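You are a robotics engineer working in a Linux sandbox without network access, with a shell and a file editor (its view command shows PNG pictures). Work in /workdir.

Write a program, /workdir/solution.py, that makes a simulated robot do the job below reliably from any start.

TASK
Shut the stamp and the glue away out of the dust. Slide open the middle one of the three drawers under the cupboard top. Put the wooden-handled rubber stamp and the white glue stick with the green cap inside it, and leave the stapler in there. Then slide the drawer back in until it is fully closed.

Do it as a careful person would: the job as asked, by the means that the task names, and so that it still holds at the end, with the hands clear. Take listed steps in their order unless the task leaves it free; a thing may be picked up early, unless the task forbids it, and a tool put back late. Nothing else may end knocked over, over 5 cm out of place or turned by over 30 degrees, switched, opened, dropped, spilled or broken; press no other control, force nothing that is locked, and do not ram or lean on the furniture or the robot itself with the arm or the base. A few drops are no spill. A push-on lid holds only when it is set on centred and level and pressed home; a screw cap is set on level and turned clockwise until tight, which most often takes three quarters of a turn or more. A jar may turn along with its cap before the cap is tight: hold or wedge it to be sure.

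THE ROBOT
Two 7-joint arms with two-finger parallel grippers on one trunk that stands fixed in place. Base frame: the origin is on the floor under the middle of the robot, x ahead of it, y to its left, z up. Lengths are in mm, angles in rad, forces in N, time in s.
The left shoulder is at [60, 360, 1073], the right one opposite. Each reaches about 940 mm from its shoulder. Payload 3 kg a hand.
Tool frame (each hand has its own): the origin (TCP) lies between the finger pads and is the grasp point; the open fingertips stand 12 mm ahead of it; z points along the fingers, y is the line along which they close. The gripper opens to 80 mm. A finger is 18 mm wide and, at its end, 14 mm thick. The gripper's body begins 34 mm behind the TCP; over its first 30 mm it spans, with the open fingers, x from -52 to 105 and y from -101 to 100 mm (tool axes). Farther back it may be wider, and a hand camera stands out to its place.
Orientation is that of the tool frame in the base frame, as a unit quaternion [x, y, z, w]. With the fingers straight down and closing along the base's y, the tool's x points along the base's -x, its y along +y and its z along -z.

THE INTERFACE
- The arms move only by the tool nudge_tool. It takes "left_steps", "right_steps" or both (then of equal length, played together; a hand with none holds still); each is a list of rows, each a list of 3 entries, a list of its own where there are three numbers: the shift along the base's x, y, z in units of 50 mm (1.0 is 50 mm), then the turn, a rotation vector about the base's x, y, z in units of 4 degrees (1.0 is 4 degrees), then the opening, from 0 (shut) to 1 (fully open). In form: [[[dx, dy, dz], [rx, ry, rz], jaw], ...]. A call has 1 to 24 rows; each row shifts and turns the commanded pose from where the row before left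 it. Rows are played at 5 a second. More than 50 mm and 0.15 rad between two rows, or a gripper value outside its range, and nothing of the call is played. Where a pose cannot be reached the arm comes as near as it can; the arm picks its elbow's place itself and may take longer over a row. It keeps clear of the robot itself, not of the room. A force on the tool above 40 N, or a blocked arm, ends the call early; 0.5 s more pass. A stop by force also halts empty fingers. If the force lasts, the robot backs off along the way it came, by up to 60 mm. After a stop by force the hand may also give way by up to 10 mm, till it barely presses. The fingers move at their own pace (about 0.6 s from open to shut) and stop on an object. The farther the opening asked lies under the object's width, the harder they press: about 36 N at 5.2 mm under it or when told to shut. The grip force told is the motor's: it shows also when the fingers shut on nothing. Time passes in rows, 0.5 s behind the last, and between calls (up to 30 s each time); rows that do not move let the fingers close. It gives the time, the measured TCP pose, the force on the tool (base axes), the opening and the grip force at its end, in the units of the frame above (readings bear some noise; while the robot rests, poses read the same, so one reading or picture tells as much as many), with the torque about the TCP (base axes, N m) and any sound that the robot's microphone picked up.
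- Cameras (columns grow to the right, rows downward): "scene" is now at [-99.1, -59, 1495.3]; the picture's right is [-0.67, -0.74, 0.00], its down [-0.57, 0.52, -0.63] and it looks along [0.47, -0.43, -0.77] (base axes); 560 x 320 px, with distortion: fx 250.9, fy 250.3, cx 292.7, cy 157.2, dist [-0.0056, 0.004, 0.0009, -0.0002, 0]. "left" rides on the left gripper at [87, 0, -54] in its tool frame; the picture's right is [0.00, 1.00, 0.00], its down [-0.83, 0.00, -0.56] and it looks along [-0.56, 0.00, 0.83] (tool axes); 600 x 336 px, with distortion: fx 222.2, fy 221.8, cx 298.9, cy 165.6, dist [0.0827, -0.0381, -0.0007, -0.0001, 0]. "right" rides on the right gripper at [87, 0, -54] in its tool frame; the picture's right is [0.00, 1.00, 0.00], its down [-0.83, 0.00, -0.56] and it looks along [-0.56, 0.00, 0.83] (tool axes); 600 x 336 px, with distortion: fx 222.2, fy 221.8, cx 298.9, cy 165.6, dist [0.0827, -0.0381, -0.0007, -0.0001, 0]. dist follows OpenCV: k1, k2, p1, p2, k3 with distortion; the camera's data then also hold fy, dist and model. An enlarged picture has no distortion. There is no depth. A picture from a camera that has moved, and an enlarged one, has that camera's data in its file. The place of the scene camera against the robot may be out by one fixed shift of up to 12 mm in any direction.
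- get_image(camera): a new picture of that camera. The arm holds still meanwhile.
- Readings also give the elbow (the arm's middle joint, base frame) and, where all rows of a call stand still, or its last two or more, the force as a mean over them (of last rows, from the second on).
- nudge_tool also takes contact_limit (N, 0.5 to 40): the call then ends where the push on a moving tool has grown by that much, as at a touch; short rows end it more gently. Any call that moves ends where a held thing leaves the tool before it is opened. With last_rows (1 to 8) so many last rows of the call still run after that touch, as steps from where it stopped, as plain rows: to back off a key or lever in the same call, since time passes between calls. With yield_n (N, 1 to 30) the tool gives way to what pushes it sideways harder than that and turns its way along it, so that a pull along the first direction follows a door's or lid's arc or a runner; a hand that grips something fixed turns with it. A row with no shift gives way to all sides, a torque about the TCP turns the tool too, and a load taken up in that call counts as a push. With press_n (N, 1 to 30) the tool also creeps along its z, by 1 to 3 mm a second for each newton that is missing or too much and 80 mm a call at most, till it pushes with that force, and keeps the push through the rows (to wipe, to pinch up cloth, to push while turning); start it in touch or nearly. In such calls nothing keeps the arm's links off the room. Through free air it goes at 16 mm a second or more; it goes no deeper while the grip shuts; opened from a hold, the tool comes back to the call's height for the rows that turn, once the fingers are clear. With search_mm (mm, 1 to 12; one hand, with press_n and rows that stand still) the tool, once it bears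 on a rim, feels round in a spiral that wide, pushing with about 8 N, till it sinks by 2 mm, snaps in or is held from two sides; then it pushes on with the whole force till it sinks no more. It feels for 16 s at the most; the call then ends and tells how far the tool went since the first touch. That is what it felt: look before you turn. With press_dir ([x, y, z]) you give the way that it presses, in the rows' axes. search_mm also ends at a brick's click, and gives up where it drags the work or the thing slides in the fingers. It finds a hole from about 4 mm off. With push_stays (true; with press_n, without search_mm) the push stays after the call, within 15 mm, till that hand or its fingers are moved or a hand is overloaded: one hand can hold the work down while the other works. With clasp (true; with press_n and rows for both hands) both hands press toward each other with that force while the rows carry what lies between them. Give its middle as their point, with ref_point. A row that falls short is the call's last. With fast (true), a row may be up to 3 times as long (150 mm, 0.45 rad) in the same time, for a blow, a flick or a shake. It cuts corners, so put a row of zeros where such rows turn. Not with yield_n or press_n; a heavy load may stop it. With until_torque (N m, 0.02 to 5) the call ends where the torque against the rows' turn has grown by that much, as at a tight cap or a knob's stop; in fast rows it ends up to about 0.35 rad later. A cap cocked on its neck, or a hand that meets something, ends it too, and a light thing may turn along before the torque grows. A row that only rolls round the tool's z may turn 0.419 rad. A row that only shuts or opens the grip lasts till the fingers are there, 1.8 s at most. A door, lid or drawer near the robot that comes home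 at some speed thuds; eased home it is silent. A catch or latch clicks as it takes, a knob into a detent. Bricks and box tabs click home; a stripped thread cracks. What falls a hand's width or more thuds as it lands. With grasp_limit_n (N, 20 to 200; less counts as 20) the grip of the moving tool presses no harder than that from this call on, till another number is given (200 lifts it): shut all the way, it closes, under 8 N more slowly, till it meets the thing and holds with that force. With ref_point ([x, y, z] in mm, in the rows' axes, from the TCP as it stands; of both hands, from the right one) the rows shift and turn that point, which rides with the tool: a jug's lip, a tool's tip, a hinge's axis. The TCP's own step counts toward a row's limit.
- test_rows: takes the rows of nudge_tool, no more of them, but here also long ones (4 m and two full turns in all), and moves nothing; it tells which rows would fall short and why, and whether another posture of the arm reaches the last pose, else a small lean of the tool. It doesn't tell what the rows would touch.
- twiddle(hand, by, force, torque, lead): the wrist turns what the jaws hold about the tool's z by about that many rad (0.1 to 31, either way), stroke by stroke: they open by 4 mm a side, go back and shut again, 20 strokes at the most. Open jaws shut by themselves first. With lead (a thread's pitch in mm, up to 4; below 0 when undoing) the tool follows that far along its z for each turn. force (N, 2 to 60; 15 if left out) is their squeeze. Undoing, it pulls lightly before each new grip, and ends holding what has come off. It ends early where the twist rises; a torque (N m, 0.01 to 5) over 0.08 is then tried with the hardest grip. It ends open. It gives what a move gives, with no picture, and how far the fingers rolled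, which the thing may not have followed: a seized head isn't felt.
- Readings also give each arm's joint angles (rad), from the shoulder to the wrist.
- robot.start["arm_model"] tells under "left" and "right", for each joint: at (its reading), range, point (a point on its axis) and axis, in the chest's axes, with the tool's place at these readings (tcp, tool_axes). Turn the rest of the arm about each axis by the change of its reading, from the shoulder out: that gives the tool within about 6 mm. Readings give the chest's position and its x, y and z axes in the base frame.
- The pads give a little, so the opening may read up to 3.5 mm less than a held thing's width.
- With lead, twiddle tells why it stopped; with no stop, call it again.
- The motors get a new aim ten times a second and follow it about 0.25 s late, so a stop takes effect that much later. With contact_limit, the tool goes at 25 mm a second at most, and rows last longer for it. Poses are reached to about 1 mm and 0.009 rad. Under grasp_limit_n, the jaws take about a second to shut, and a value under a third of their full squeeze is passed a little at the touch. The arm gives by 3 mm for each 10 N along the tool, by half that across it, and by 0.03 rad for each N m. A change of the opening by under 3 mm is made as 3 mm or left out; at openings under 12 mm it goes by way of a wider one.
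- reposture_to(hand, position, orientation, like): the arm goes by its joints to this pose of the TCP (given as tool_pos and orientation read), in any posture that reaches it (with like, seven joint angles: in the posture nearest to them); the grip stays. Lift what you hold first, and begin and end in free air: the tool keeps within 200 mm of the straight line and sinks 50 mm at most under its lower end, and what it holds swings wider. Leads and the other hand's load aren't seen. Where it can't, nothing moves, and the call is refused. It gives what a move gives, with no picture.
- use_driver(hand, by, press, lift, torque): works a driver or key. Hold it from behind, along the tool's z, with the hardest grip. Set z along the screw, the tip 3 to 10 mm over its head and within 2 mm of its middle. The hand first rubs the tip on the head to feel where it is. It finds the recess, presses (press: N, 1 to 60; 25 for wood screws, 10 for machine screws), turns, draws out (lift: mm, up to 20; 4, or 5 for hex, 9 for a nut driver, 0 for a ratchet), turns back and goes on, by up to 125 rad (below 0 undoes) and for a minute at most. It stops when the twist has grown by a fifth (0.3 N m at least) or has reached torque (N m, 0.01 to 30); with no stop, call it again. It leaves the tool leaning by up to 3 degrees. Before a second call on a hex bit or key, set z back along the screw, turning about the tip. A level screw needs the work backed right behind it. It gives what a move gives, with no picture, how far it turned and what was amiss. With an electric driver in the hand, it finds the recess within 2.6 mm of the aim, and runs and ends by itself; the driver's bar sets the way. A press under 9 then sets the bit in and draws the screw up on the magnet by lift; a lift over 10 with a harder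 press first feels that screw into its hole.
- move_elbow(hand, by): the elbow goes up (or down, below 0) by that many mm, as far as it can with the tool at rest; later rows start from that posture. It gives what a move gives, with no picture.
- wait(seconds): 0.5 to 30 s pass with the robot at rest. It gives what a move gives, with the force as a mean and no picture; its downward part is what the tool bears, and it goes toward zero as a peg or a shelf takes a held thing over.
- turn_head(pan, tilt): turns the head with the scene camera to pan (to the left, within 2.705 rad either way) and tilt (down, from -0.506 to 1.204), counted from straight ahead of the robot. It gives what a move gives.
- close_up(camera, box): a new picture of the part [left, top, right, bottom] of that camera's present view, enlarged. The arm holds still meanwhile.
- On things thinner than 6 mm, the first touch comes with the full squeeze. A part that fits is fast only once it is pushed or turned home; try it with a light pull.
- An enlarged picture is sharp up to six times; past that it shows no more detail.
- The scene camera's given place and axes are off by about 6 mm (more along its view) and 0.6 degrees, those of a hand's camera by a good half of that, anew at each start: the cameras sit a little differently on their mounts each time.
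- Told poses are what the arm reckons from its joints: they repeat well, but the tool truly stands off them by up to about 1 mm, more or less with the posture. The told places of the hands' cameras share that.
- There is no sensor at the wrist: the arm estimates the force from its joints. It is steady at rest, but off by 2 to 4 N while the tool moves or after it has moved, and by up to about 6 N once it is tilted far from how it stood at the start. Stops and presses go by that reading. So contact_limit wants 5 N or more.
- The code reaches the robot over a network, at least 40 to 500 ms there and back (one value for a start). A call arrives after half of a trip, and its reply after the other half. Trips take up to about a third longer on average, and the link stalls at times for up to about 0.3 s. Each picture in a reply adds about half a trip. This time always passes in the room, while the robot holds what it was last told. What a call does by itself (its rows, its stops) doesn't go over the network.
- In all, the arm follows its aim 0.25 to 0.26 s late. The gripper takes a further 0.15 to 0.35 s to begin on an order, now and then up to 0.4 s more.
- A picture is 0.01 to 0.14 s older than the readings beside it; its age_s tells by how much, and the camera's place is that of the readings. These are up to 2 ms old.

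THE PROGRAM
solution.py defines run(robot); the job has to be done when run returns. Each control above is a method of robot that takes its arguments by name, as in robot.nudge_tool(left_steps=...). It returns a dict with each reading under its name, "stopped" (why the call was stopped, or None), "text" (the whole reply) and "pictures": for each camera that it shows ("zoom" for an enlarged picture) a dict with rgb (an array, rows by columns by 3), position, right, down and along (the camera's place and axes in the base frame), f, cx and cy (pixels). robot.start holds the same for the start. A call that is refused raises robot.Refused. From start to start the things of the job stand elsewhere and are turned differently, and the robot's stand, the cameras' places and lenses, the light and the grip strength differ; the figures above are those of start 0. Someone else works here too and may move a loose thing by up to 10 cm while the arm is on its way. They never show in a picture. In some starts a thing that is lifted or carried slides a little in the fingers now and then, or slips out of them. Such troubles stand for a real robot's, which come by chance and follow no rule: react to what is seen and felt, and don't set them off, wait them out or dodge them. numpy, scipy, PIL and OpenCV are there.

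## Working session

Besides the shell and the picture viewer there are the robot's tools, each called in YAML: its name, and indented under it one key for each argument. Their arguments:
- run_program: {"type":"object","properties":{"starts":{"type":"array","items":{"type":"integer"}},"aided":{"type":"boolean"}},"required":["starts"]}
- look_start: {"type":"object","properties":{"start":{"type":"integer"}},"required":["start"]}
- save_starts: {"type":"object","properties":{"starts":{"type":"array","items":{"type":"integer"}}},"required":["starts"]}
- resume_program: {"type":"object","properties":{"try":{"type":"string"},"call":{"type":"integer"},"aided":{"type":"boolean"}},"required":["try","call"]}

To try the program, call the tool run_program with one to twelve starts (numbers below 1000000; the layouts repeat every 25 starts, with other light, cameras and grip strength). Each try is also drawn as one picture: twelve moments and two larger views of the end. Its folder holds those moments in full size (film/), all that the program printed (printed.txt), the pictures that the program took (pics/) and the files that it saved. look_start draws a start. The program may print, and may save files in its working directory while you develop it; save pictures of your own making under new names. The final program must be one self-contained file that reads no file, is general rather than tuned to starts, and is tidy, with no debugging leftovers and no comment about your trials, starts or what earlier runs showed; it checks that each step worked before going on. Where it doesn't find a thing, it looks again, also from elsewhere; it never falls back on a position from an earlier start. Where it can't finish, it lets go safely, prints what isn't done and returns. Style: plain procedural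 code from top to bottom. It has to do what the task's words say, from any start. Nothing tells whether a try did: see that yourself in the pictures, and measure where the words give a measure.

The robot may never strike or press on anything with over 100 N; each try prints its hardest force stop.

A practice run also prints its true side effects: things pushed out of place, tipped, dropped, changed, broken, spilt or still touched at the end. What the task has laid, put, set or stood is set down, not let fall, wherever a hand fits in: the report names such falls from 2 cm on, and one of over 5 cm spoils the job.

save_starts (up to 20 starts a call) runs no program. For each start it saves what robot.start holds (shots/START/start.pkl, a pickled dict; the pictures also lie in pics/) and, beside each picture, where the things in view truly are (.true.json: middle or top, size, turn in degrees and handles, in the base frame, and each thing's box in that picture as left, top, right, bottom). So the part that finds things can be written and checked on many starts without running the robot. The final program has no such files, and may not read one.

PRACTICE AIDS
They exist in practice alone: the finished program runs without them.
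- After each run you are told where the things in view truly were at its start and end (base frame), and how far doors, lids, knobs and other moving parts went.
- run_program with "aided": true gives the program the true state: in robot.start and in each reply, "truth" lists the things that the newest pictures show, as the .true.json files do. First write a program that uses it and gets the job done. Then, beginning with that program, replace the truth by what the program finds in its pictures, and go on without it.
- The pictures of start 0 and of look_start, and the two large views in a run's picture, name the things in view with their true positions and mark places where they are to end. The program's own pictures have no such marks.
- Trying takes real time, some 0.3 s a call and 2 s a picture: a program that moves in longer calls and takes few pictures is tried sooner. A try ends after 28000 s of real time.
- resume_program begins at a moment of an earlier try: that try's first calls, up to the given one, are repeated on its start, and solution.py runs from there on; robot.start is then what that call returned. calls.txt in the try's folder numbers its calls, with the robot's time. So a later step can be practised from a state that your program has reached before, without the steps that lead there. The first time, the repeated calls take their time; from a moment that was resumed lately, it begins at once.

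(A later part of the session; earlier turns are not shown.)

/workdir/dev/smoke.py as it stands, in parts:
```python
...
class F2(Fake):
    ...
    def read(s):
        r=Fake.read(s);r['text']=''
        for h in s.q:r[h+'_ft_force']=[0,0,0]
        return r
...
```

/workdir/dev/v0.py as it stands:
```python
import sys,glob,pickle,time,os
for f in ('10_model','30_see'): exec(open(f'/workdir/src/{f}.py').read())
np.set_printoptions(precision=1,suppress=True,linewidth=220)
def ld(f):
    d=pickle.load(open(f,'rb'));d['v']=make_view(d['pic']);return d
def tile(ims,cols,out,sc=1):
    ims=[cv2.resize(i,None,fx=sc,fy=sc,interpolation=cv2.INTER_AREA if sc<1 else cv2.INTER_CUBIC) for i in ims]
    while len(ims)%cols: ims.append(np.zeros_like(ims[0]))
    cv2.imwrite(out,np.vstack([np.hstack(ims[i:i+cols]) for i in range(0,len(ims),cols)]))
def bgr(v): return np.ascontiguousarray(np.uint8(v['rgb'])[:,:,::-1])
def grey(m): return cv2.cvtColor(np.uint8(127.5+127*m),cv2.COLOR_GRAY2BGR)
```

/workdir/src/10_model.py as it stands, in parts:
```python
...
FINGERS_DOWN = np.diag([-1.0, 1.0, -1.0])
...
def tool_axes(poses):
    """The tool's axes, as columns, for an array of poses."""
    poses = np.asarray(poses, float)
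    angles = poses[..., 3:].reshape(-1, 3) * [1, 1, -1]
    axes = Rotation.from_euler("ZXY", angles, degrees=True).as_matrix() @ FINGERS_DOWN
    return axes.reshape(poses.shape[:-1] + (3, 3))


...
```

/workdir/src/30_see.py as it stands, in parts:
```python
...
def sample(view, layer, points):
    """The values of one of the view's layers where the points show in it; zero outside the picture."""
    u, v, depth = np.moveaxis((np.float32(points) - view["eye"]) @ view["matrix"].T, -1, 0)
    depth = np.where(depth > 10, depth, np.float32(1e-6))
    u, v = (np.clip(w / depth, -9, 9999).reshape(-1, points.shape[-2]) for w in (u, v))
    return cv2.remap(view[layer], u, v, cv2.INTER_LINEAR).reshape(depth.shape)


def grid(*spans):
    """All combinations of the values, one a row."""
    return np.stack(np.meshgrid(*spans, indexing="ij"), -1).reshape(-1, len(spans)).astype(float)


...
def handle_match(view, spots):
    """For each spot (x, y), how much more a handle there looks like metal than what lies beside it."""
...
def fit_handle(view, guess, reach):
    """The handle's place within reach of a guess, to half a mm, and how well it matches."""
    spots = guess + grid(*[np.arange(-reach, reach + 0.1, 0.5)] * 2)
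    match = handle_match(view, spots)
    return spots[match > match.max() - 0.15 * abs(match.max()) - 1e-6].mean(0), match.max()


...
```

View /tmp/a.png

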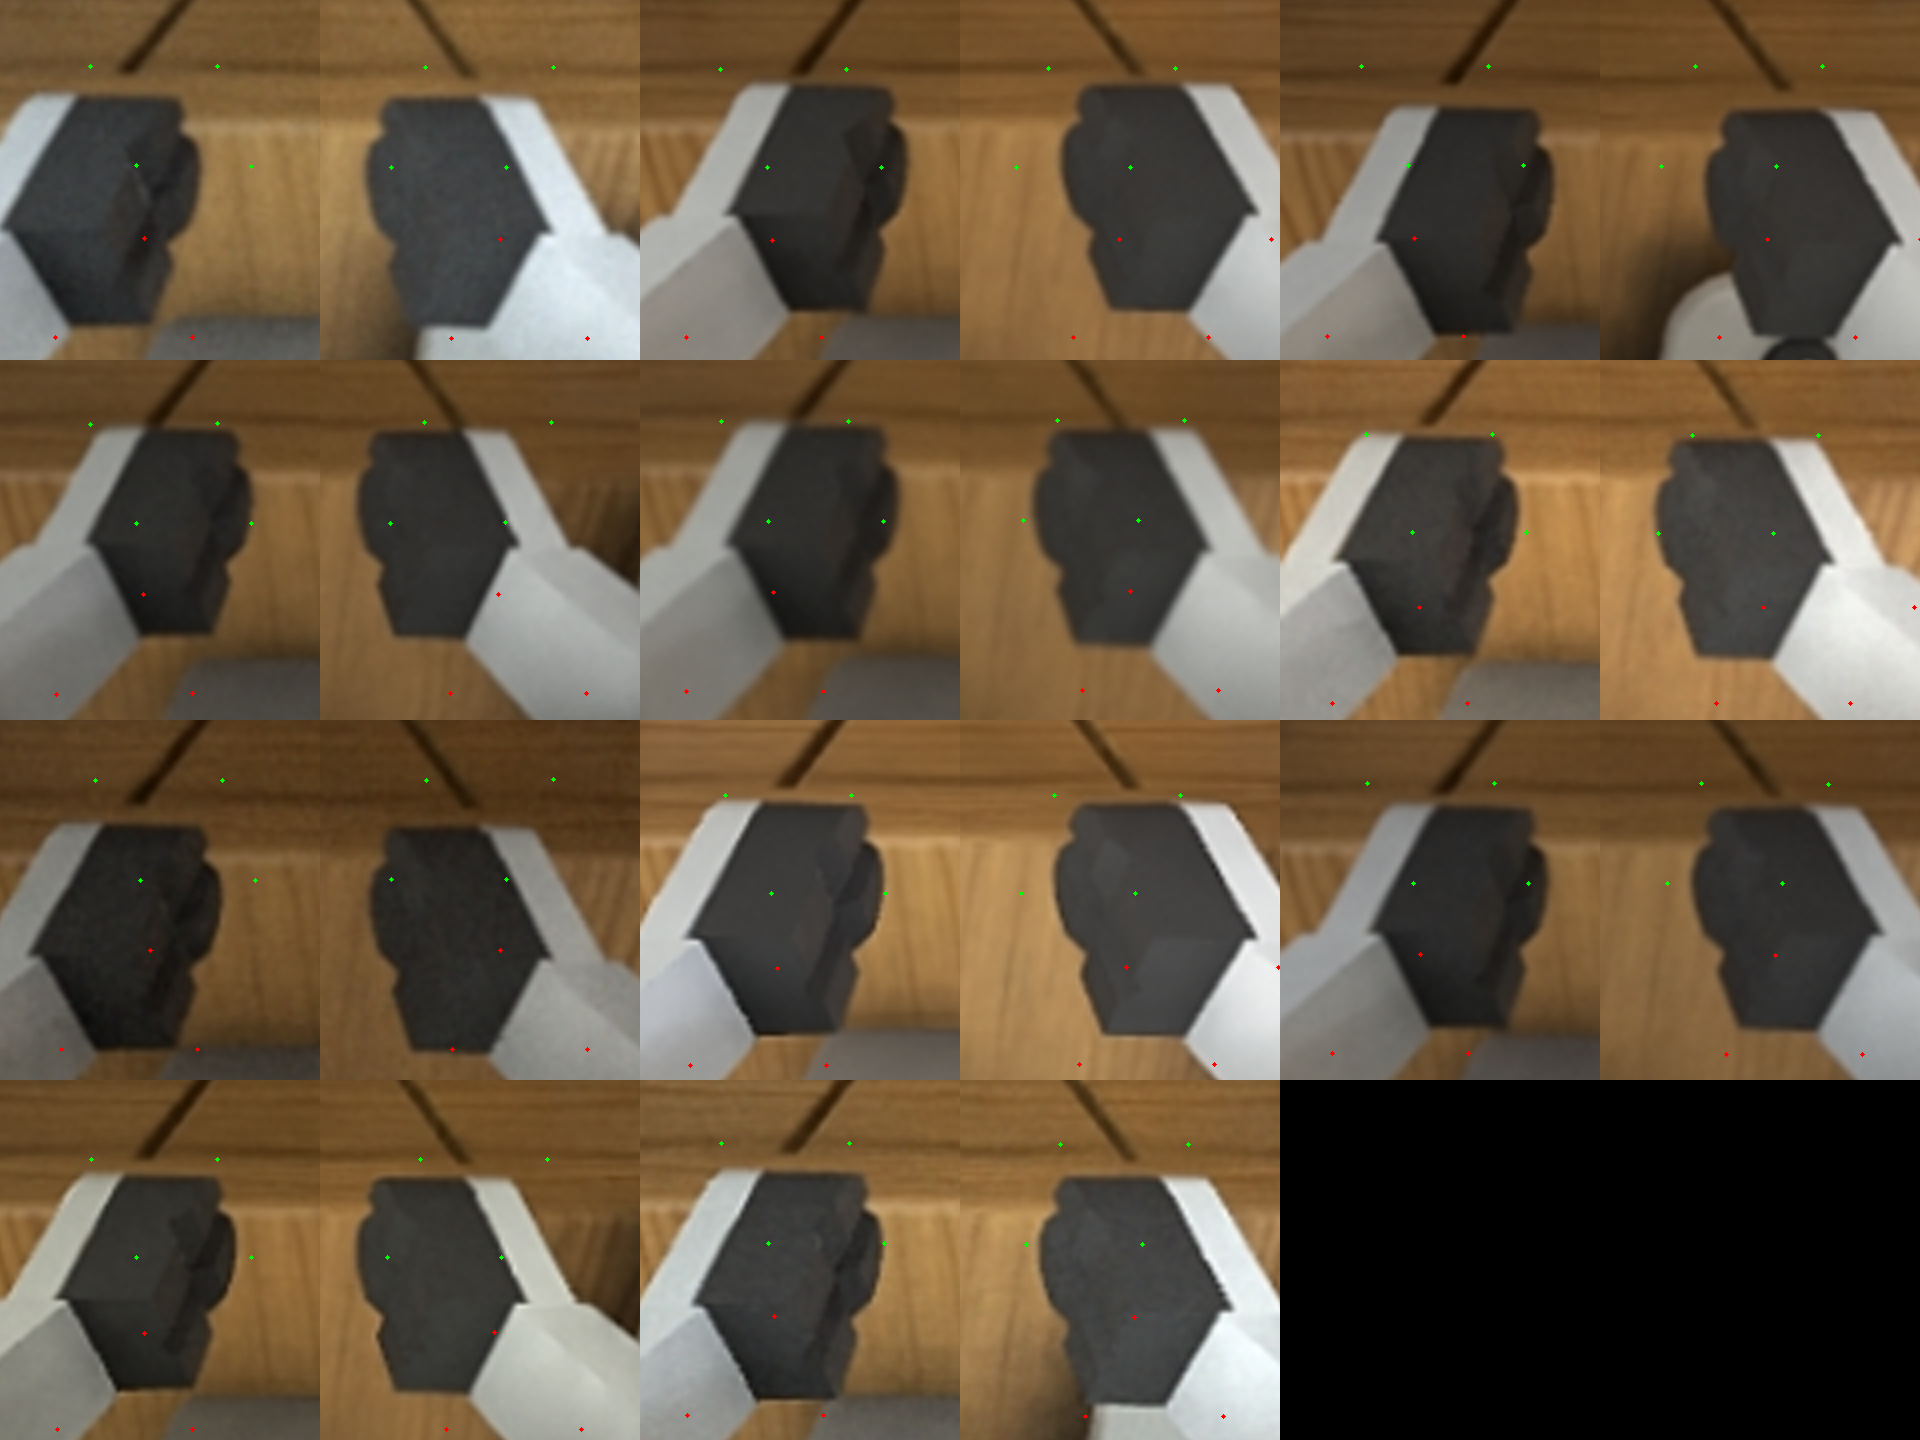

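```bash
cd /workdir && cat >> src/30_see.py <<'EOF'


def refine(rate, guess, steps, rounds=4):
    """Search ever finer grids round a guess; return the best try and its rating."""
    offsets = grid(*[step * np.arange(-2, 3) if step else [0] for step in steps])
    for _ in range(rounds):
        tries = guess + offsets
        rates = rate(tries)
        guess, offsets = tries[rates.argmax()], offsets / 2
    return guess, rates.max()


PAD_OUTLINE = np.array([(9, 50.5, -8.5), (9, 50.5, 9.5), (9, 40, 9.5), (2, 38.7, 6), (-3, 39, 4), (-9, 41, 0), (-9, 41.5, -8.5), (-9, 50, -8.5)])


def camera_error(views):
    """How far the camera sits from its told place, in the tool frame, going by the open fingers' pads."""
    def rate(errors):
        total = 0
        for view, pose in views:
            axes = tool_axes(pose)
            for side in (-1, 1):
                corners = pose[:3] + PAD_OUTLINE * [1, side, 1] @ axes.T
                edges = np.roll(corners, -1, 0) - corners
                out = np.cross(edges, corners - view["eye"]) * side
                out *= 0.6 / np.linalg.norm(out, axis=1, keepdims=True)
                points = np.concatenate([corners + edges * t for t in (0.2, 0.4, 0.6, 0.8)]) - (errors @ axes.T)[:, None]
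                outer, inner = (sample(view, "light", points + k * np.tile(out, (4, 1))) + 1 for k in (1, -1))
                total = total + np.tanh(2 * np.log(outer / inner)).mean(1) / 2 / len(views)
        return total
    tries = grid(*[np.arange(-9, 9.1, 0.75)] * 3)
    return refine(rate, tries[rate(tries).argmax()], [0.4] * 3, 2)


# ---------------------------------------------------------------- finding the things

def lathe(profile, spacing):
    """Points on a round surface with the profile (z, radius), about so far apart."""
    z, radius = np.array(profile, float).T
    along = np.r_[0, np.cumsum(np.hypot(np.diff(z), np.diff(radius)))]
    points = []
    for ring, s in enumerate(np.arange(spacing / 2, along[-1], spacing)):
        r = np.interp(s, along, radius)
        turns = np.linspace(0, 2 * np.pi, max(round(2 * np.pi * r / spacing), 3), endpoint=False) + ring
        points.append(np.c_[r * np.cos(turns), r * np.sin(turns), np.full(len(turns), np.interp(s, along, z))])
    return np.concatenate(points)


def skin(name, spacing):
    """The parts of a thing as (the layer that they show in, points on their surface)."""
    if name == "glue":
        return [("green", lathe([(60, 12.5), (95, 12.5), (97, 10), (97, 0)], spacing)),
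                ("white", lathe([(0, 12.3), (60, 12.3)], spacing * 1.3))]
    block = grid(*[np.linspace(low, high, round((high - low) / spacing) + 1) for low, high in ((-31, 31), (-16, 16), (4, 17))])
    return [("beech", block[(np.abs(block) >= [31, 16, 17]).any(1)]),
            ("beech", lathe([(18, 8.6), (29, 7.4), (38, 9.4), (48, 12.8), (57, 15.3), (63, 15.7), (69, 13.6), (74.6, 8.1), (78, 0)], spacing))]


def placed(points, places):
    """Points of a thing at each of the places (x, y, z of its foot, yaw, lean)."""
    turns = Rotation.from_euler("ZX", places[:, 3:], degrees=True).as_matrix()
    return np.float32(places[:, None, :3] + points @ turns.swapaxes(1, 2))


def thing_match(views, name, places, spacing):
    """For each place and view, from -1 to 1, how well the thing's colours show there."""
    parts = [(layer, placed(points, places)) for layer, points in skin(name, spacing)]
    return np.array([np.mean([sample(view, layer, points).mean(1) for layer, points in parts], 0) for view in views]).T
EOF
cat > dev/v4.py <<'EOF'
exec(open('/workdir/dev/v0.py').read())
RUNS=['010_start0','010_start1','012_start3']+[f'014_start{s}' for s in (2,4,5,6,7,8,12,17)]
def mpose(d):
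    axes=Rotation.from_quat(d['r']['right_orientation']).as_matrix()@FINGERS_DOWN
    return np.r_[d['r']['right_tool_pos'],Rotation.from_matrix(axes).as_euler('ZXY',degrees=True)*[1,1,-1]]
NAMES={'stamp':'rubber stamp','glue':'glue stick'}
def tplace(d,n):
    a=d['truth'].get(NAMES[n])
    return None if a is None else np.r_[a['centre'][:2],a['foot_top_z'][0],a['yaw'],0]
if __name__=='__main__':
  ims=[]
  for r in RUNS:
    ds=[ld(f) for f in sorted(glob.glob(f'/workdir/runs/{r}/*.pkl')) if any(w in f for w in ('home','handle','survey'))][:5]
    t=time.time();out=r
    for sel in (ds[:1],ds[1:2],ds[2:3],ds[:2]):
        e,m=camera_error([(d['v'],mpose(d)) for d in sel]);out+=f' {e} {m:.2f}'
    d=ds[1];v=d['v'];v['eye']+=tool_axes(mpose(d))@e;h=np.array(d['truth']['middle cupboard drawer']['handles'][0][:2])
    for k in (-1,0,1):
        p,m=fit_handle(v,h+[0,k*231],12);out+=f" | {p-h-[0,k*231]}"
    print(out,round(time.time()-t,1))
    im=cv2.resize(bgr(v),None,fx=4,fy=4,interpolation=cv2.INTER_CUBIC);po=mpose(d)
    for s in (-1,1):
        u=(po[:3]+PAD_OUTLINE*[1,s,1]@tool_axes(po).T-v['eye'])@v['matrix'].T;cv2.polylines(im,[np.int32((u[:,:2]/u[:,2:]+.5)*4)],True,(0,255,0))
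    ims.append(np.hstack([im[840:1200,620:940],im[840:1200,1460:1780]]))
  tile(ims[:6],3,'/tmp/a.png',1)
EOF
python3 dev/v4.py
```

```text
010_start0 [ 9.2 -8.2  9.8] 0.26 [10.2 -9.   9.2] 0.27 [10.2 -9.4 10. ] 0.29 [10.2 -9.2  9.2] 0.27 | [-12.  -10.8] | [-11.9 -11.4] | [-11.7 -11.7] 0.4
010_start1 [7.8 8.2 9.6] 0.27 [10.2  8.8  9.2] 0.28 [9.6 8.6 9.8] 0.32 [8.4 9.  9.4] 0.26 | [-12.   11.2] | [-12.   11.2] | [-11.8   9.2] 0.4
012_start3 [10.2  9.4  8.1] 0.29 [7.8 8.6 8.8] 0.25 [10.2  8.2  9.1] 0.31 [10.2  9.4  8.1] 0.27 | [-10.9  11.4] | [-10.9   9.9] | [-9.8 11.6] 0.4
014_start2 [ 8.7 -5.6  8.8] 0.26 [7.8 8.8 9. ] 0.23 [7.5 8.8 8.6] 0.25 [ 8.3 -5.5  8.8] 0.23 | [-12.    1.8] | [-11.7  -7.8] | [-11.2 -11.6] 0.5
014_start4 [ 9.1 -0.8 10.2] 0.26 [ 9.4  6.9 10. ] 0.24 [5.5 7.5 9.4] 0.26 [ 8.7  7.1 10.2] 0.22 | [ 4. 12.] | [-12.   8.] | [-11.8   1.8] 0.4
014_start5 [7.2 4.  8.8] 0.25 [ 6.4 -8.8 10.2] 0.24 [  9.8 -10.2   9. ] 0.26 [ 6.8 -8.8 10.2] 0.25 | [-12.   -5.2] | [-12.  -10.5] | [-11.8 -11.4] 0.4
014_start6 [10.  -8.1 10.2] 0.35 [10.2 -9.2 10.2] 0.30 [10.2 -9.4 10.2] 0.28 [ 9.8 -9.  10.2] 0.30 | [-11.6  -8.8] | [-11.3 -11.2] | [-10.3 -11. ] 0.4
014_start7 [9.8 7.5 9.2] 0.26 [ 9.4  5.7 10.2] 0.24 [ 9.6 -8.4 10.2] 0.21 [10.   7.7 10. ] 0.25 | [-3.1 11.3] | [-3.   8.7] | [-12.    5.5] 0.4
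014_start8 [ 8.8 10.  10.2] 0.28 [ 9.  8. 10.] 0.28 [ 8.6  8.4 10. ] 0.32 [ 9.4  8.2 10. ] 0.26 | [-11.9  11.6] | [-11.8  10.7] | [-11.8   6.4] 0.4
014_start12 [ 8.5 -6.5  9.8] 0.29 [ 8.7 -6.   9.8] 0.31 [ 9.8 -7.   9.2] 0.26 [ 8.2 -6.1 10. ] 0.30 | [-11.9  -2.2] | [-11.8  -9.2] | [-10.8 -11.7] 0.4
014_start17 [10.  -4.1  9.8] 0.24 [-5.  -0.2  4.5] 0.18 [ 6.8  9.2 10. ] 0.26 [-5.2 -0.2  4.7] 0.18 | [-0.   3.6] | [1.1 0.8] | [ 2.7 -1.8] 0.4
```

View /tmp/a.png

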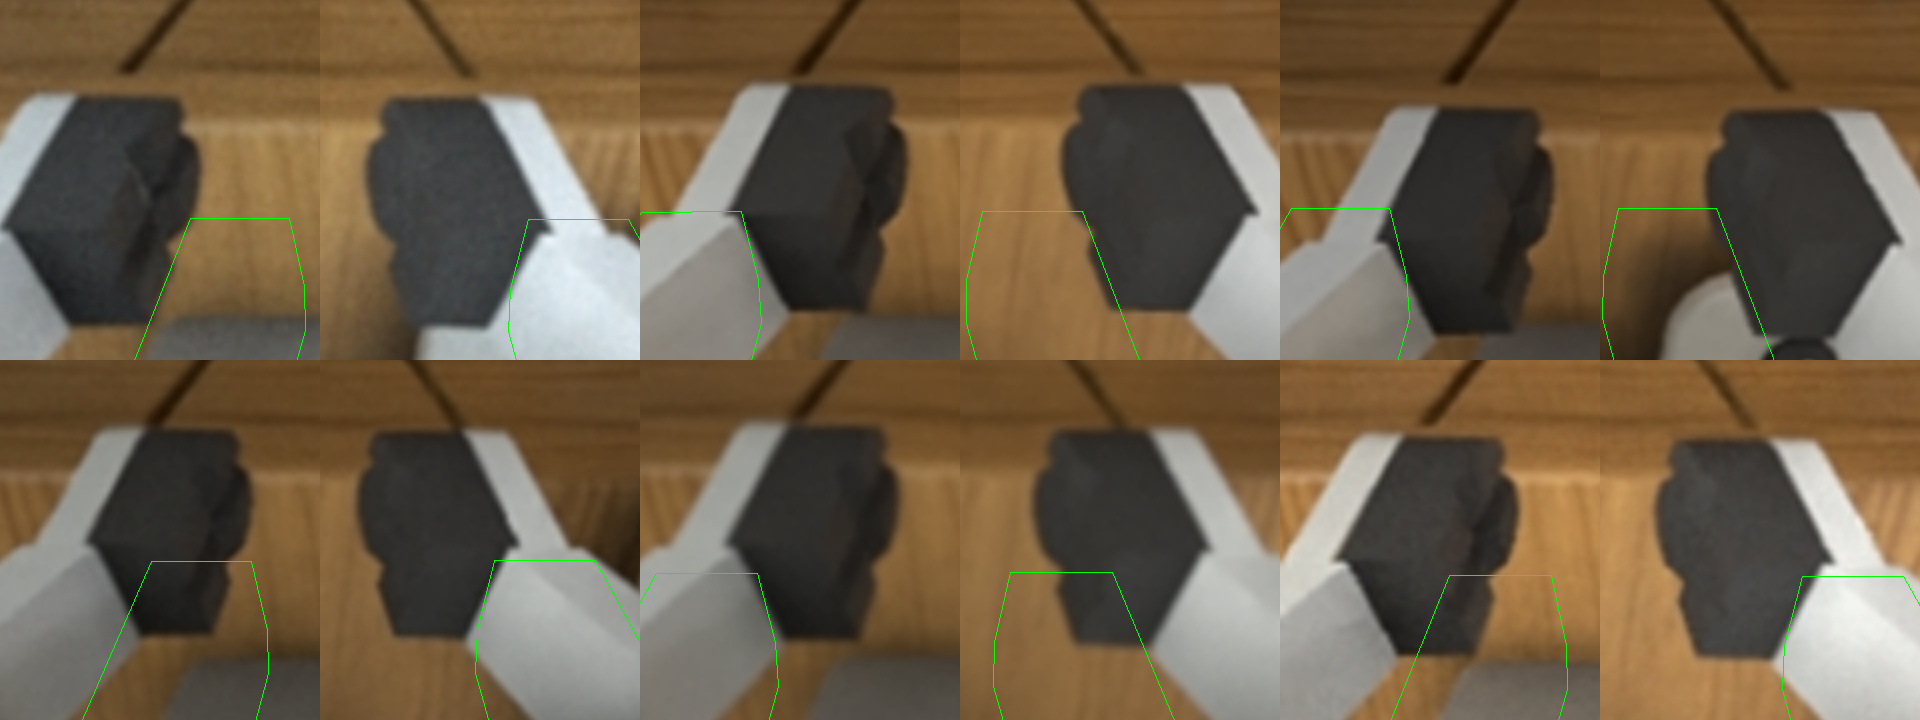

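```bash
cd /workdir && sed -i 's/out = np.cross(edges, corners - view\["eye"\]) \* side/out = np.cross(corners - view["eye"], edges) * side/' src/30_see.py && cat > dev/v5.py <<'EOF'
__name__='x'
exec(open('/workdir/dev/v4.py').read())
res={}
for r in RUNS:
    fs=sorted(glob.glob(f'/workdir/runs/{r}/*.pkl'))
    ds=[ld(f) for f in fs if any(w in f for w in ('home','handle','survey','glue_b95','glue_b45','glue_b0'))]
    h=np.array(ds[0]['truth']['middle cupboard drawer']['handles'][0][:2])
    def rate(E):
        tot=0
        for d in ds:
            sh=E@tool_axes(mpose(d)).T
            g=tplace(d,'glue')
            if g is not None:
                P=np.tile(g,(len(E),1));P[:,:3]-=sh
                tot=tot+thing_match([d['v']],'glue',P,3)[:,0]
        d=ds[1];sh=E@tool_axes(mpose(d)).T
        out=[]
        for s in sh:
            v=dict(d['v']);v['eye']=v['eye']+np.float32(s)
            out.append(handle_match(v,h+np.array([[0,-231],[0,0],[0,231]])).sum()*.3)
        return tot+np.array(out)
    e,m=refine(rate,np.zeros(3),[2.5]*3,5)
    f,q=camera_error([(d['v'],mpose(d)) for d in ds[:2]])
    print(r,e,f,f-e,round(q,2));res[r]=e
pickle.dump(res,open('/tmp/camerr.pkl','wb'))
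EOF
python3 dev/v5.py; python3 dev/v4.py
```

```text
010_start0 [ 0.8  4.8 -1.1] [ 2.2  4.2 -2.6] [ 1.5 -0.7 -1.6] 0.53
010_start1 [ 5.8 -4.5 -6.9] [ 1.3 -4.3 -4.1] [-4.5  0.2  2.8] 0.62
012_start3 [ 9.7 -3.  -6.6] [ 4.5 -4.5 -2.8] [-5.2 -1.5  3.8] 0.59
014_start2 [ 8.3  2.3 -9.7] [ 7.8  1.9 -8.6] [-0.4 -0.4  1.1] 0.55
014_start4 [ 5.  -2.  -8.1] [ 3.8 -1.7 -7.7] [-1.2  0.3  0.4] 0.58
014_start5 [ 2.7  2.3 -5.8] [ 1.9  0.6 -6.3] [-0.8 -1.8 -0.6] 0.63
014_start6 [ 5.8  3.4 -1.2] [ 5.2  3.2 -2.8] [-0.5 -0.2 -1.5] 0.6
014_start7 [-1.6 -1.6 -1.6] [-1.7 -2.  -2.8] [-0.1 -0.5 -1.2] 0.56
014_start8 [ 8.  -2.7 -7. ] [ 3.8 -2.6 -5. ] [-4.2  0.1  2. ] 0.6
014_start12 [ 9.7  3.  -8.4] [ 6.4  3.  -7.3] [-3.3  0.   1.1] 0.57
014_start17 [ 0.6 -1.2 -1.1] [ 3.  -0.8 -3.4] [ 2.4  0.5 -2.3] 0.61
010_start0 [ 2.2  3.8 -2.4] 0.54 [ 2.   4.5 -2.6] 0.59 [ 2.   4.  -2.8] 0.63 [ 2.2  4.2 -2.6] 0.53 | [-1.5 -6.1] | [-1.  -0.4] | [0.3 5.1] 0.5
010_start1 [ 1.7 -4.3 -4.3] 0.59 [ 1.1 -4.3 -4.1] 0.65 [ 1.7 -4.7 -3.8] 0.65 [ 1.3 -4.3 -4.1] 0.62 | [-0.1 -4.4] | [-0.4 -0.2] | [0.2 5.9] 0.5
012_start3 [ 4.5 -4.7 -2.8] 0.65 [ 4.5 -4.5 -3. ] 0.55 [ 4.9 -4.7 -3.2] 0.60 [ 4.5 -4.5 -2.8] 0.59 | [ 0.6 -2.8] | [0.7 0.7] | [2.2 7.3] 0.5
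014_start2 [ 7.8  1.7 -9. ] 0.59 [ 8.1  2.  -8.5] 0.53 [ 7.6  1.9 -8.6] 0.53 [ 7.8  1.9 -8.6] 0.55 | [-3.3 -4.5] | [-1.9 -0.4] | [-0.   3.1] 0.5
014_start4 [ 3.8 -2.1 -7.7] 0.56 [ 3.8 -1.5 -7.7] 0.61 [ 3.4 -1.5 -8.1] 0.60 [ 3.8 -1.7 -7.7] 0.58 | [-2.9 -4.9] | [-1.2  0. ] | [1.2 6.3] 0.4
014_start5 [ 1.9  0.3 -6.2] 0.65 [ 1.7  0.8 -6.5] 0.65 [ 2.   0.6 -6.3] 0.64 [ 1.9  0.6 -6.3] 0.63 | [-1.4 -6.9] | [-0.3 -1.2] | [1.3 3.4] 0.4
014_start6 [ 5.5  3.  -3. ] 0.56 [ 5.2  3.4 -2.8] 0.64 [ 4.8  3.2 -3.4] 0.65 [ 5.2  3.2 -2.8] 0.60 | [-0.8 -4.8] | [ 0.3 -0.3] | [2.  4.8] 0.4
014_start7 [-1.7 -2.4 -2.2] 0.55 [-1.7 -1.7 -3. ] 0.64 [-1.7 -2.2 -1.5] 0.66 [-1.7 -2.  -2.8] 0.56 | [-1.9 -5.1] | [-2.  -0.5] | [-0.7  4.4] 0.4
014_start8 [ 4.  -2.6 -4.9] 0.57 [ 3.5 -2.8 -5.2] 0.64 [ 4.  -2.4 -5. ] 0.63 [ 3.8 -2.6 -5. ] 0.60 | [ 0.4 -4.9] | [0.3 0.5] | [0.7 6.8] 0.4
014_start12 [ 6.4  3.  -6.8] 0.57 [ 6.   3.  -7.7] 0.62 [ 5.8  3.  -6.8] 0.63 [ 6.4  3.  -7.3] 0.57 | [-1.  -5.1] | [ 0.1 -0.7] | [1.9 6. ] 0.4
014_start17 [ 2.6 -0.8 -3. ] 0.63 [ 3.  -0.6 -3.6] 0.61 [ 2.6 -0.8 -3.8] 0.62 [ 3.  -0.8 -3.4] 0.61 | [-2.1 -4.5] | [-0.9  0.6] | [0.9 5.9] 0.4
```

View /tmp/a.png

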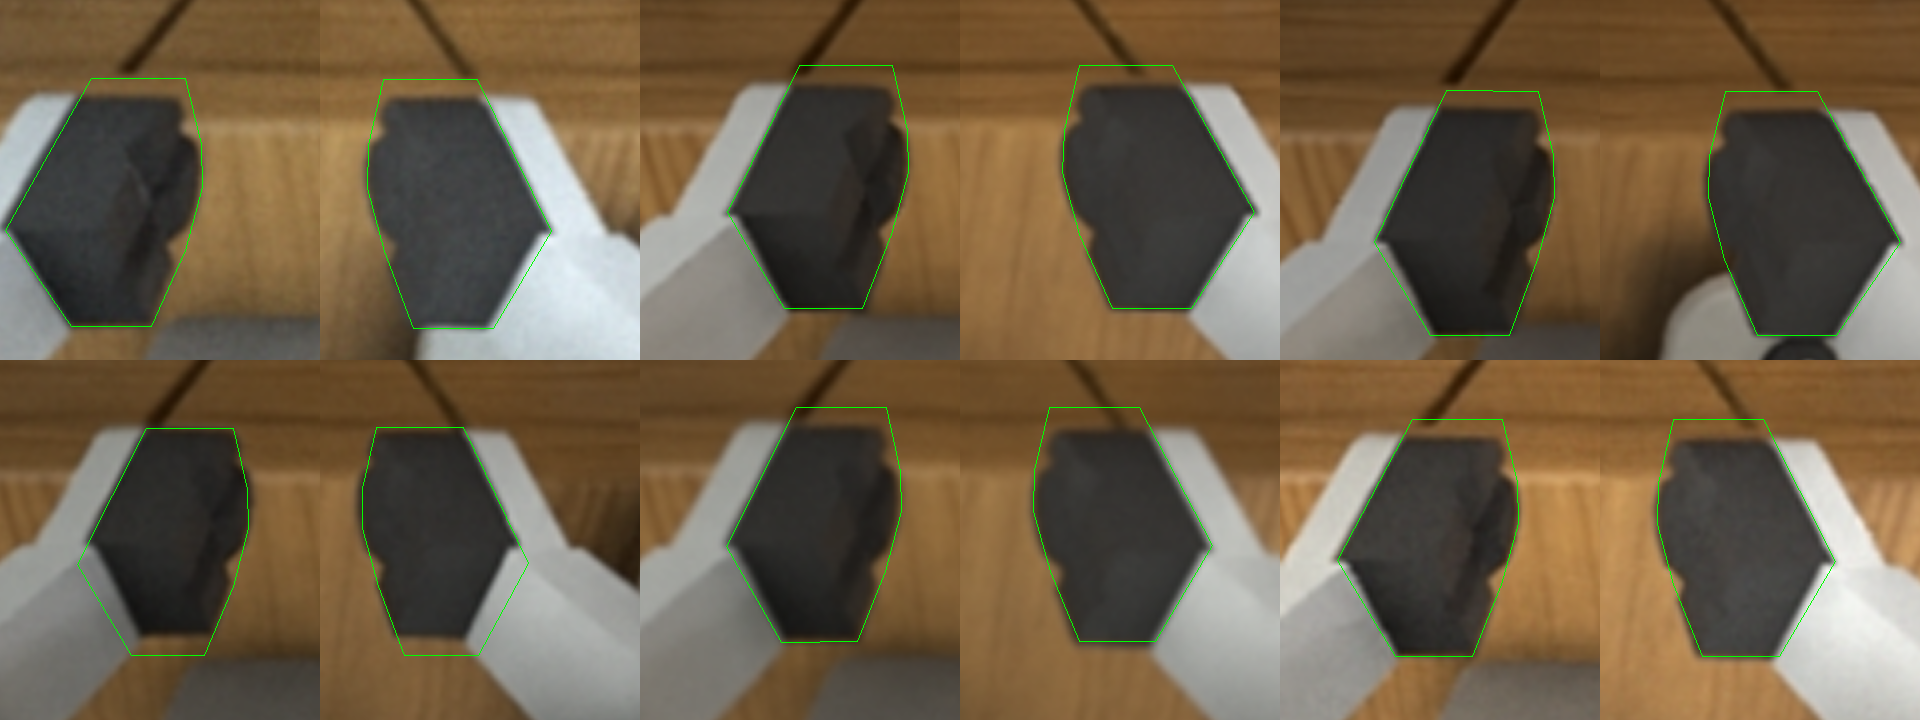

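```bash
cd /workdir && cat > dev/v6.py <<'EOF'
__name__='x'
exec(open('/workdir/dev/v4.py').read())
D=[]
for r in RUNS:
    ds=[ld(f) for f in sorted(glob.glob(f'/workdir/runs/{r}/*.pkl')) if any(w in f for w in ('home','handle','survey'))][:4]
    D.append((ds,[(d['v'],mpose(d)) for d in ds],np.array(ds[0]['truth']['middle cupboard drawer']['handles'][0][:2])))
def score(O,E):
    total=0
    for (ds,views,h),e in zip(D,E):
        for view,pose in views:
            axes=tool_axes(pose)
            for side in (-1,1):
                corners=pose[:3]+O*[1,side,1]@axes.T
                edges=np.roll(corners,-1,0)-corners
                out=np.cross(corners-view["eye"],edges)*side
                out*=0.6/np.linalg.norm(out,axis=1,keepdims=True)
                points=np.concatenate([corners+edges*t for t in (0.1,0.3,0.5,0.7,0.9)])-(e@axes.T)
                outer,inner=(sample(view,"light",points[None]+k*np.tile(out,(5,1)))+1 for k in (1,-1))
                total+=np.tanh(2*np.log(outer/inner)).mean()
    return total/88
PAD_OUTLINE=np.array([(9,50.5,-8.5),(9,51,7.5),(9,41.5,7.5),(3,39,4),(-3,39,4),(-9,42,0),(-9,42,-8.5),(-9,50,-8.5)],float)
for it in range(3):
    E=np.array([camera_error(v)[0] for _,v,_ in D])
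    # bias from the handles
    def herr(b):
        o=[]
        for (ds,views,h),e in zip(D,E):
            v=dict(ds[1]['v']);v['eye']=v['eye']+np.float32(tool_axes(views[1][1])@(e-b))
            o.append([fit_handle(v,h+[0,k*231],9)[0]-h-[0,k*231] for k in (-1,0,1)])
        return np.array(o)
    h0=herr(np.zeros(3)).mean(0).ravel();J=np.array([(herr(2*np.eye(3)[i]).mean(0).ravel()-h0)/2 for i in range(3)]).T
    b=np.linalg.lstsq(J,-h0,rcond=None)[0];print('mean E',E.mean(0),'bias',b,'score',score(PAD_OUTLINE,E));b[1]=0
    he=herr(b);print(he.mean(0).ravel(),he.std(0).ravel())
    E=E-b
    # re-seat the corners along their rays onto the same x planes
    eye=np.array([86.5,0,-54]);P=PAD_OUTLINE-b;d=P-eye;PAD_OUTLINE=eye+d*((PAD_OUTLINE[:,0]-eye[0])/d[:,0])[:,None]
    for step in (.5,.5,.25):
        for i in range(len(PAD_OUTLINE)):
            for j in (1,2):
                c=[]
                for s in (0,-step,step):
                    O=PAD_OUTLINE.copy();O[i,j]+=s;c.append((score(O,E)-(s!=0)*2e-4,s))
                PAD_OUTLINE[i,j]+=max(c)[1]
    print(PAD_OUTLINE.round(1).tolist(),score(PAD_OUTLINE,E))
EOF
python3 dev/v6.py
```

```text
mean E [ 4.5 -0.4 -5.6] bias [ 8.2 -0.2 -9.5] score 0.69070715
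[-0.8  2.9 -0.1 -0.2  1.3 -3.2] [1.  0.9 0.8 0.5 0.9 1.2]
[[9.0, 45.9, -3.5], [9.0, 45.9, 9.8], [9.0, 36.8, 10.0], [3.0, 35.0, 8.0], [-3.0, 35.7, 6.9], [-9.0, 38.9, 5.5], [-9.0, 38.2, -3.1], [-9.0, 45.8, -3.3]] 0.7337053
mean E [-3.6 -0.4  3.8] bias [-2.5 -0.2  3.2] score 0.7616071
[-0.9 -0.1 -0.3 -0.3  1.2 -0.1] [1.1 1.1 0.9 0.7 1.1 1.3]
[[9.0, 48.0, -4.5], [9.0, 47.4, 8.6], [9.0, 38.0, 8.9], [3.0, 36.1, 6.7], [-3.0, 36.8, 4.1], [-9.0, 40.0, 4.4], [-9.0, 39.2, -4.9], [-9.0, 47.3, -5.2]] 0.758712
mean E [-0.9 -0.4  0.6] bias [ 0.1 -0.2 -0.1] score 0.76033396
[-0.9 -0.1 -0.2 -0.3  1.2 -0.1] [1.  1.1 0.8 0.7 1.  1.1]
[[9.0, 47.9, -4.8], [9.0, 47.3, 8.6], [9.0, 37.9, 8.8], [3.0, 36.0, 6.7], [-3.0, 36.7, 2.9], [-9.0, 39.9, 4.9], [-9.0, 39.4, -4.9], [-9.0, 47.2, -5.2]] 0.7635984
```

```bash
cd /workdir && python3 - <<'EOF'
import re
s=open('src/30_see.py').read()
s=re.sub(r'PAD_OUTLINE = .*\n','PAD_OUTLINE = np.array([(9, 48, -5), (9, 47.3, 8.6), (9, 38, 8.8), (3, 36, 6.7), (-3, 36.7, 3), (-9, 40, 5),\n                        (-9, 39.4, -5), (-9, 47.2, -5)])\n',s)
s+='''

def search(views, name, places):
    """The place near one of the given ones where the views show the thing best, and its match in each view."""
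    def rate(tries, spacing=4):
        return np.maximum(thing_match(views, name, tries, spacing), -0.4).sum(1)
    rates = np.concatenate([rate(part, 14) for part in np.array_split(places, len(places) // 10000 + 1)])
    found = []
    for _ in range(3):
        guess = places[rates.argmax()]
        found.append(refine(rate, guess, [3, 3, 0, 10 * (name == "stamp" or guess[4] != 0), 0]))
        rates[np.linalg.norm(places[:, :2] - guess[:2], axis=1) < 20] = -np.inf
    place = max(found, key=lambda pair: pair[1])[0]
    return place, thing_match(views, name, place[None], 4)[0]
'''
open('src/30_see.py','w').write(s)
EOF
cat > dev/v7.py <<'EOF'
__name__='x'
exec(open('/workdir/dev/v4.py').read())
def loadrun(r):
    fs=sorted(glob.glob(f'/workdir/runs/{r}/*.pkl'));ds=[ld(f) for f in fs]
    e,_=camera_error([(d['v'],mpose(d)) for d in ds[:2]])
    for d,f in zip(ds,fs): d['v']['eye']+=tool_axes(mpose(d))@e;d['tag']=os.path.basename(f)[4:-4]
    return ds,np.array(ds[0]['truth']['middle cupboard drawer']['handles'][0][:2])
def err(p,t,n):
    return f"({p[0]-t[0]:5.1f} {p[1]-t[1]:5.1f}"+(f" {(p[3]-t[3]+90)%180-90:4.0f})" if n=='stamp' else ")")
if len(sys.argv)>1 and sys.argv[0].endswith('v7.py'):
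 for r in RUNS:
  ds,h=loadrun(r)
  n=sys.argv[1]
  S=[d for d in ds if 'survey' in d['tag']][:3];tp=[tplace(d,n) for d in S if tplace(d,n) is not None][0]
  t=time.time()
  P=grid(h[0]+np.arange(40,450,6),h[1]+np.arange(-350,351,6),[800],[0,45,90,135] if n=='stamp' else [0],[0])
  p,m=search([d['v'] for d in S],n,P);print(r,err(p,tp,n),m.round(2).tolist(),round(time.time()-t,1),end=' ')
  for d in ds:
    if d['tag'] in (n+'_b95',n+'_b45',n+'_b0'):
        tp=tplace(d,n)
        if tp is None: continue
        P=tp+grid(np.arange(-100,101,5),np.arange(-100,101,5),[0],[0,45,90,135] if n=='stamp' else [0],[0])+[1,2,0,13,0]
        P=P[(np.abs(P[:,0]-h[0]-242)<205)]
        p,m=search([d['v']],n,P);print('|',d['tag'][len(n)+1:],err(p,tp,n),f'{m[0]:.2f}',end=' ')
  print()
EOF
python3 dev/v7.py glue; python3 dev/v7.py stamp
```

```text
010_start0 (  0.9  -0.5) [0.6399999856948853, 0.0, 0.6499999761581421] 0.1 | b95 (-110.2  74.1) 0.39 | b45 ( -0.6   7.1) 0.42 | b0 ( -2.4  11.8) 0.66 
010_start1 (  3.0  -0.1) [0.4300000071525574, 0.49000000953674316, 0.41999998688697815] 0.1 | b95 (  9.8   0.8) 0.39 | b45 ( 13.5   0.9) 0.57 | b0 ( 21.0   0.5) 0.78 
012_start3 (  4.4  -0.2) [0.4000000059604645, 0.07000000029802322, 0.44999998807907104] 0.1 | b95 (  4.0 113.2) 0.26 | b45 ( 38.2 113.2) 0.31 | b0 (-59.5 113.2) 0.40 
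014_start2 (  2.4  -1.0) [0.49000000953674316, 0.5199999809265137, 0.4699999988079071] 0.1 | b95 (  4.4   1.5) 0.46 | b45 ( 11.9   2.8) 0.62 | b0 ( 35.9   7.0) 0.73 
014_start4 (  2.9   0.0) [0.1899999976158142, 0.5099999904632568, 0.5099999904632568] 0.1 | b95 (  2.1  -6.4) 0.37 | b45 (  1.4  -4.1) 0.49 | b0 (  4.0 -14.8) 0.68 | b95 (-110.2  79.8) 0.32 | b45 ( -1.8  12.1) 0.40 | b0 (-10.9  35.8) 0.57 
014_start5 (-21.8 331.2) [0.27000001072883606, 0.28999999165534973, 0.05999999865889549] 0.1 | b95 (  2.9  -9.0) 0.50 | b45 (  3.4  -9.6) 0.63 | b0 (  7.5 -15.2) 0.73 
014_start6 (  1.6   0.4) [0.5299999713897705, 0.49000000953674316, 0.49000000953674316] 0.1 | b95 ( 82.5  94.6) 0.43 | b45 (  0.2   8.2) 0.54 | b0 ( -0.1  16.0) 0.79 
014_start7 ( -0.1  -0.4) [0.019999999552965164, 0.5699999928474426, 0.5] 0.1 | b95 ( -1.8   0.9) 0.68 | b45 ( -9.8   3.1) 0.51 | b0 (-41.8  12.4) 0.42 
014_start8 (  3.6   0.0) [0.49000000953674316, 0.4699999988079071, 0.5299999713897705] 0.1 | b95 (  2.5   3.2) 0.29 | b45 (  3.8  14.2) 0.47 | b0 (  4.5  18.8) 0.78 
014_start12 (  1.5  -3.1) [0.3499999940395355, 0.4300000071525574, 0.38999998569488525] 0.1 | b95 (  8.5   5.0) 0.39 | b45 (  9.5   5.5) 0.52 | b0 ( 18.9  10.6) 0.73 
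014_start17 (  2.6   0.0) [0.5, 0.009999999776482582, 0.5899999737739563] 0.1 | b95 (  1.0  -7.2) 0.60 | b45 (  1.0  -6.9) 0.71 | b0 (  1.0 -16.8) 0.89 
010_start0 ( -5.2  -0.9   14) [0.550000011920929, 0.6200000047683716, 0.7799999713897705] 0.3 | b95 ( -0.2  -0.9  -10) 0.50 | b45 (  0.2  -0.5  -18) 0.35 | b0 (  2.5 102.8   53) 0.01 
010_start1 (  0.6   3.9  -10) [0.33000001311302185, -0.07999999821186066, 0.6100000143051147] 0.3 | b95 (  0.6   2.1  -50) 0.19 | b45 ( 64.8 -109.2    8) 0.00 | b0 ( -2.2   3.9  -36) 0.11 
012_start3 ( -1.6   4.0    1) [0.05999999865889549, 0.6000000238418579, -0.28999999165534973] 0.3 | b95 ( 93.1 -109.2   10) 0.00 | b45 ( 92.0 -109.2   10) 0.00 | b0 ( 17.5 100.0   50) 0.00 
014_start2 ( -5.4   0.9   -8) [-0.009999999776482582, 0.6000000238418579, 0.5600000023841858] 0.3 | b95 (-11.9  -4.0  -11) 0.34 | b45 ( -5.4  -4.4   13) 0.05 | b0 (-71.1  67.4    4) 0.00 | b95 (  0.9  -2.5  -57) 0.24 | b45 ( -0.5  -1.1   -8) 0.09 | b0 (  3.0  10.8   52) 0.07 
014_start4 ( -1.2   0.1   -1) [0.6100000143051147, 0.6499999761581421, 0.7400000095367432] 0.3 | b95 (  5.6  -9.0   68) 0.28 | b45 (  2.9   1.4  -16) 0.23 | b0 (-25.2   6.6  -84) 0.27 
014_start5 (  0.8  -0.5  -33) [0.5400000214576721, 0.07000000029802322, 0.5400000214576721] 0.3 | b95 ( -7.9  -2.8   39) 0.03 | b45 ( 89.8 -109.2  -24) 0.00 | b0 (-103.4 -41.2  -57) 0.01 
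014_start6 (  1.9   0.4   24) [0.03999999910593033, 0.05999999865889549, 0.38999998569488525] 0.3 | b95 ( -2.1   2.0  -13) 0.19 | b45 (  2.8  -0.5  -42) 0.12 | b0 ( 51.2  30.1  -42) 0.18 
014_start7 ( -1.9  -0.6  -14) [0.6499999761581421, 0.5799999833106995, 0.8700000047683716] 0.3 | b95 ( -1.0   0.4   14) 0.62 | b45 (  1.8   6.6   30) 0.43 | b0 ( 31.2 113.2   58) 0.69 
014_start8 (  0.4   0.4   13) [0.4399999976158142, 0.7699999809265137, 0.6399999856948853] 0.3 | b95 (  2.0   0.8   74) 0.55 | b45 (  3.0   1.2   54) 0.45 | b0 ( 67.2  37.5   59) 0.48 
014_start12 ( -9.2   0.9  -36) [0.46000000834465027, 0.5099999904632568, 0.5299999713897705] 0.3 | b95 ( 12.1  -8.4   59) 0.51 | b45 ( 14.8  -9.5  -77) 0.56 | b0 ( 22.6 -14.6  -87) 0.56 | b95 ( -3.6   1.2   46) 0.10 | b45 ( -6.6   2.0   78) 0.13 | b0 (-35.2  12.8   66) 0.19 
014_start17 ( -3.9  -0.2   30) [0.009999999776482582, 0.75, 0.6499999761581421] 0.3 | b95 ( -8.9   4.6   40) 0.62 | b45 ( -5.4   4.4   22) 0.25 | b0 (-52.0 -12.0   87) -0.02 | b95 ( -2.5   3.2   67) 0.34 | b45 (  1.6   0.6  -58) 0.32 | b0 ( 78.0  31.6  -67) 0.41 
```

```bash
cd /workdir && cat > dev/v8.py <<'EOF'
exec(open('/workdir/dev/v7.py').read())
def px(v,P):
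    u=(P-v['eye'])@v['matrix'].T;return u[...,:2]/u[...,2:]
ims=[]
for r in RUNS:
  ds,h=loadrun(r)
  for d in ds:
    if d['tag'] in ('stamp_b95','stamp_b45'):
        tp=tplace(d,'stamp');c=px(d['v'],tp[:3]+[0,0,40]);w=110 if '95' in d['tag'] else 150
        ims.append(cv2.resize(cv2.getRectSubPix(bgr(d['v']),(w,w),tuple(map(float,c))),(300,300),interpolation=cv2.INTER_CUBIC))
tile(ims,6,'/tmp/a.png')
EOF
python3 dev/v8.py
```

```text
(no output)
```

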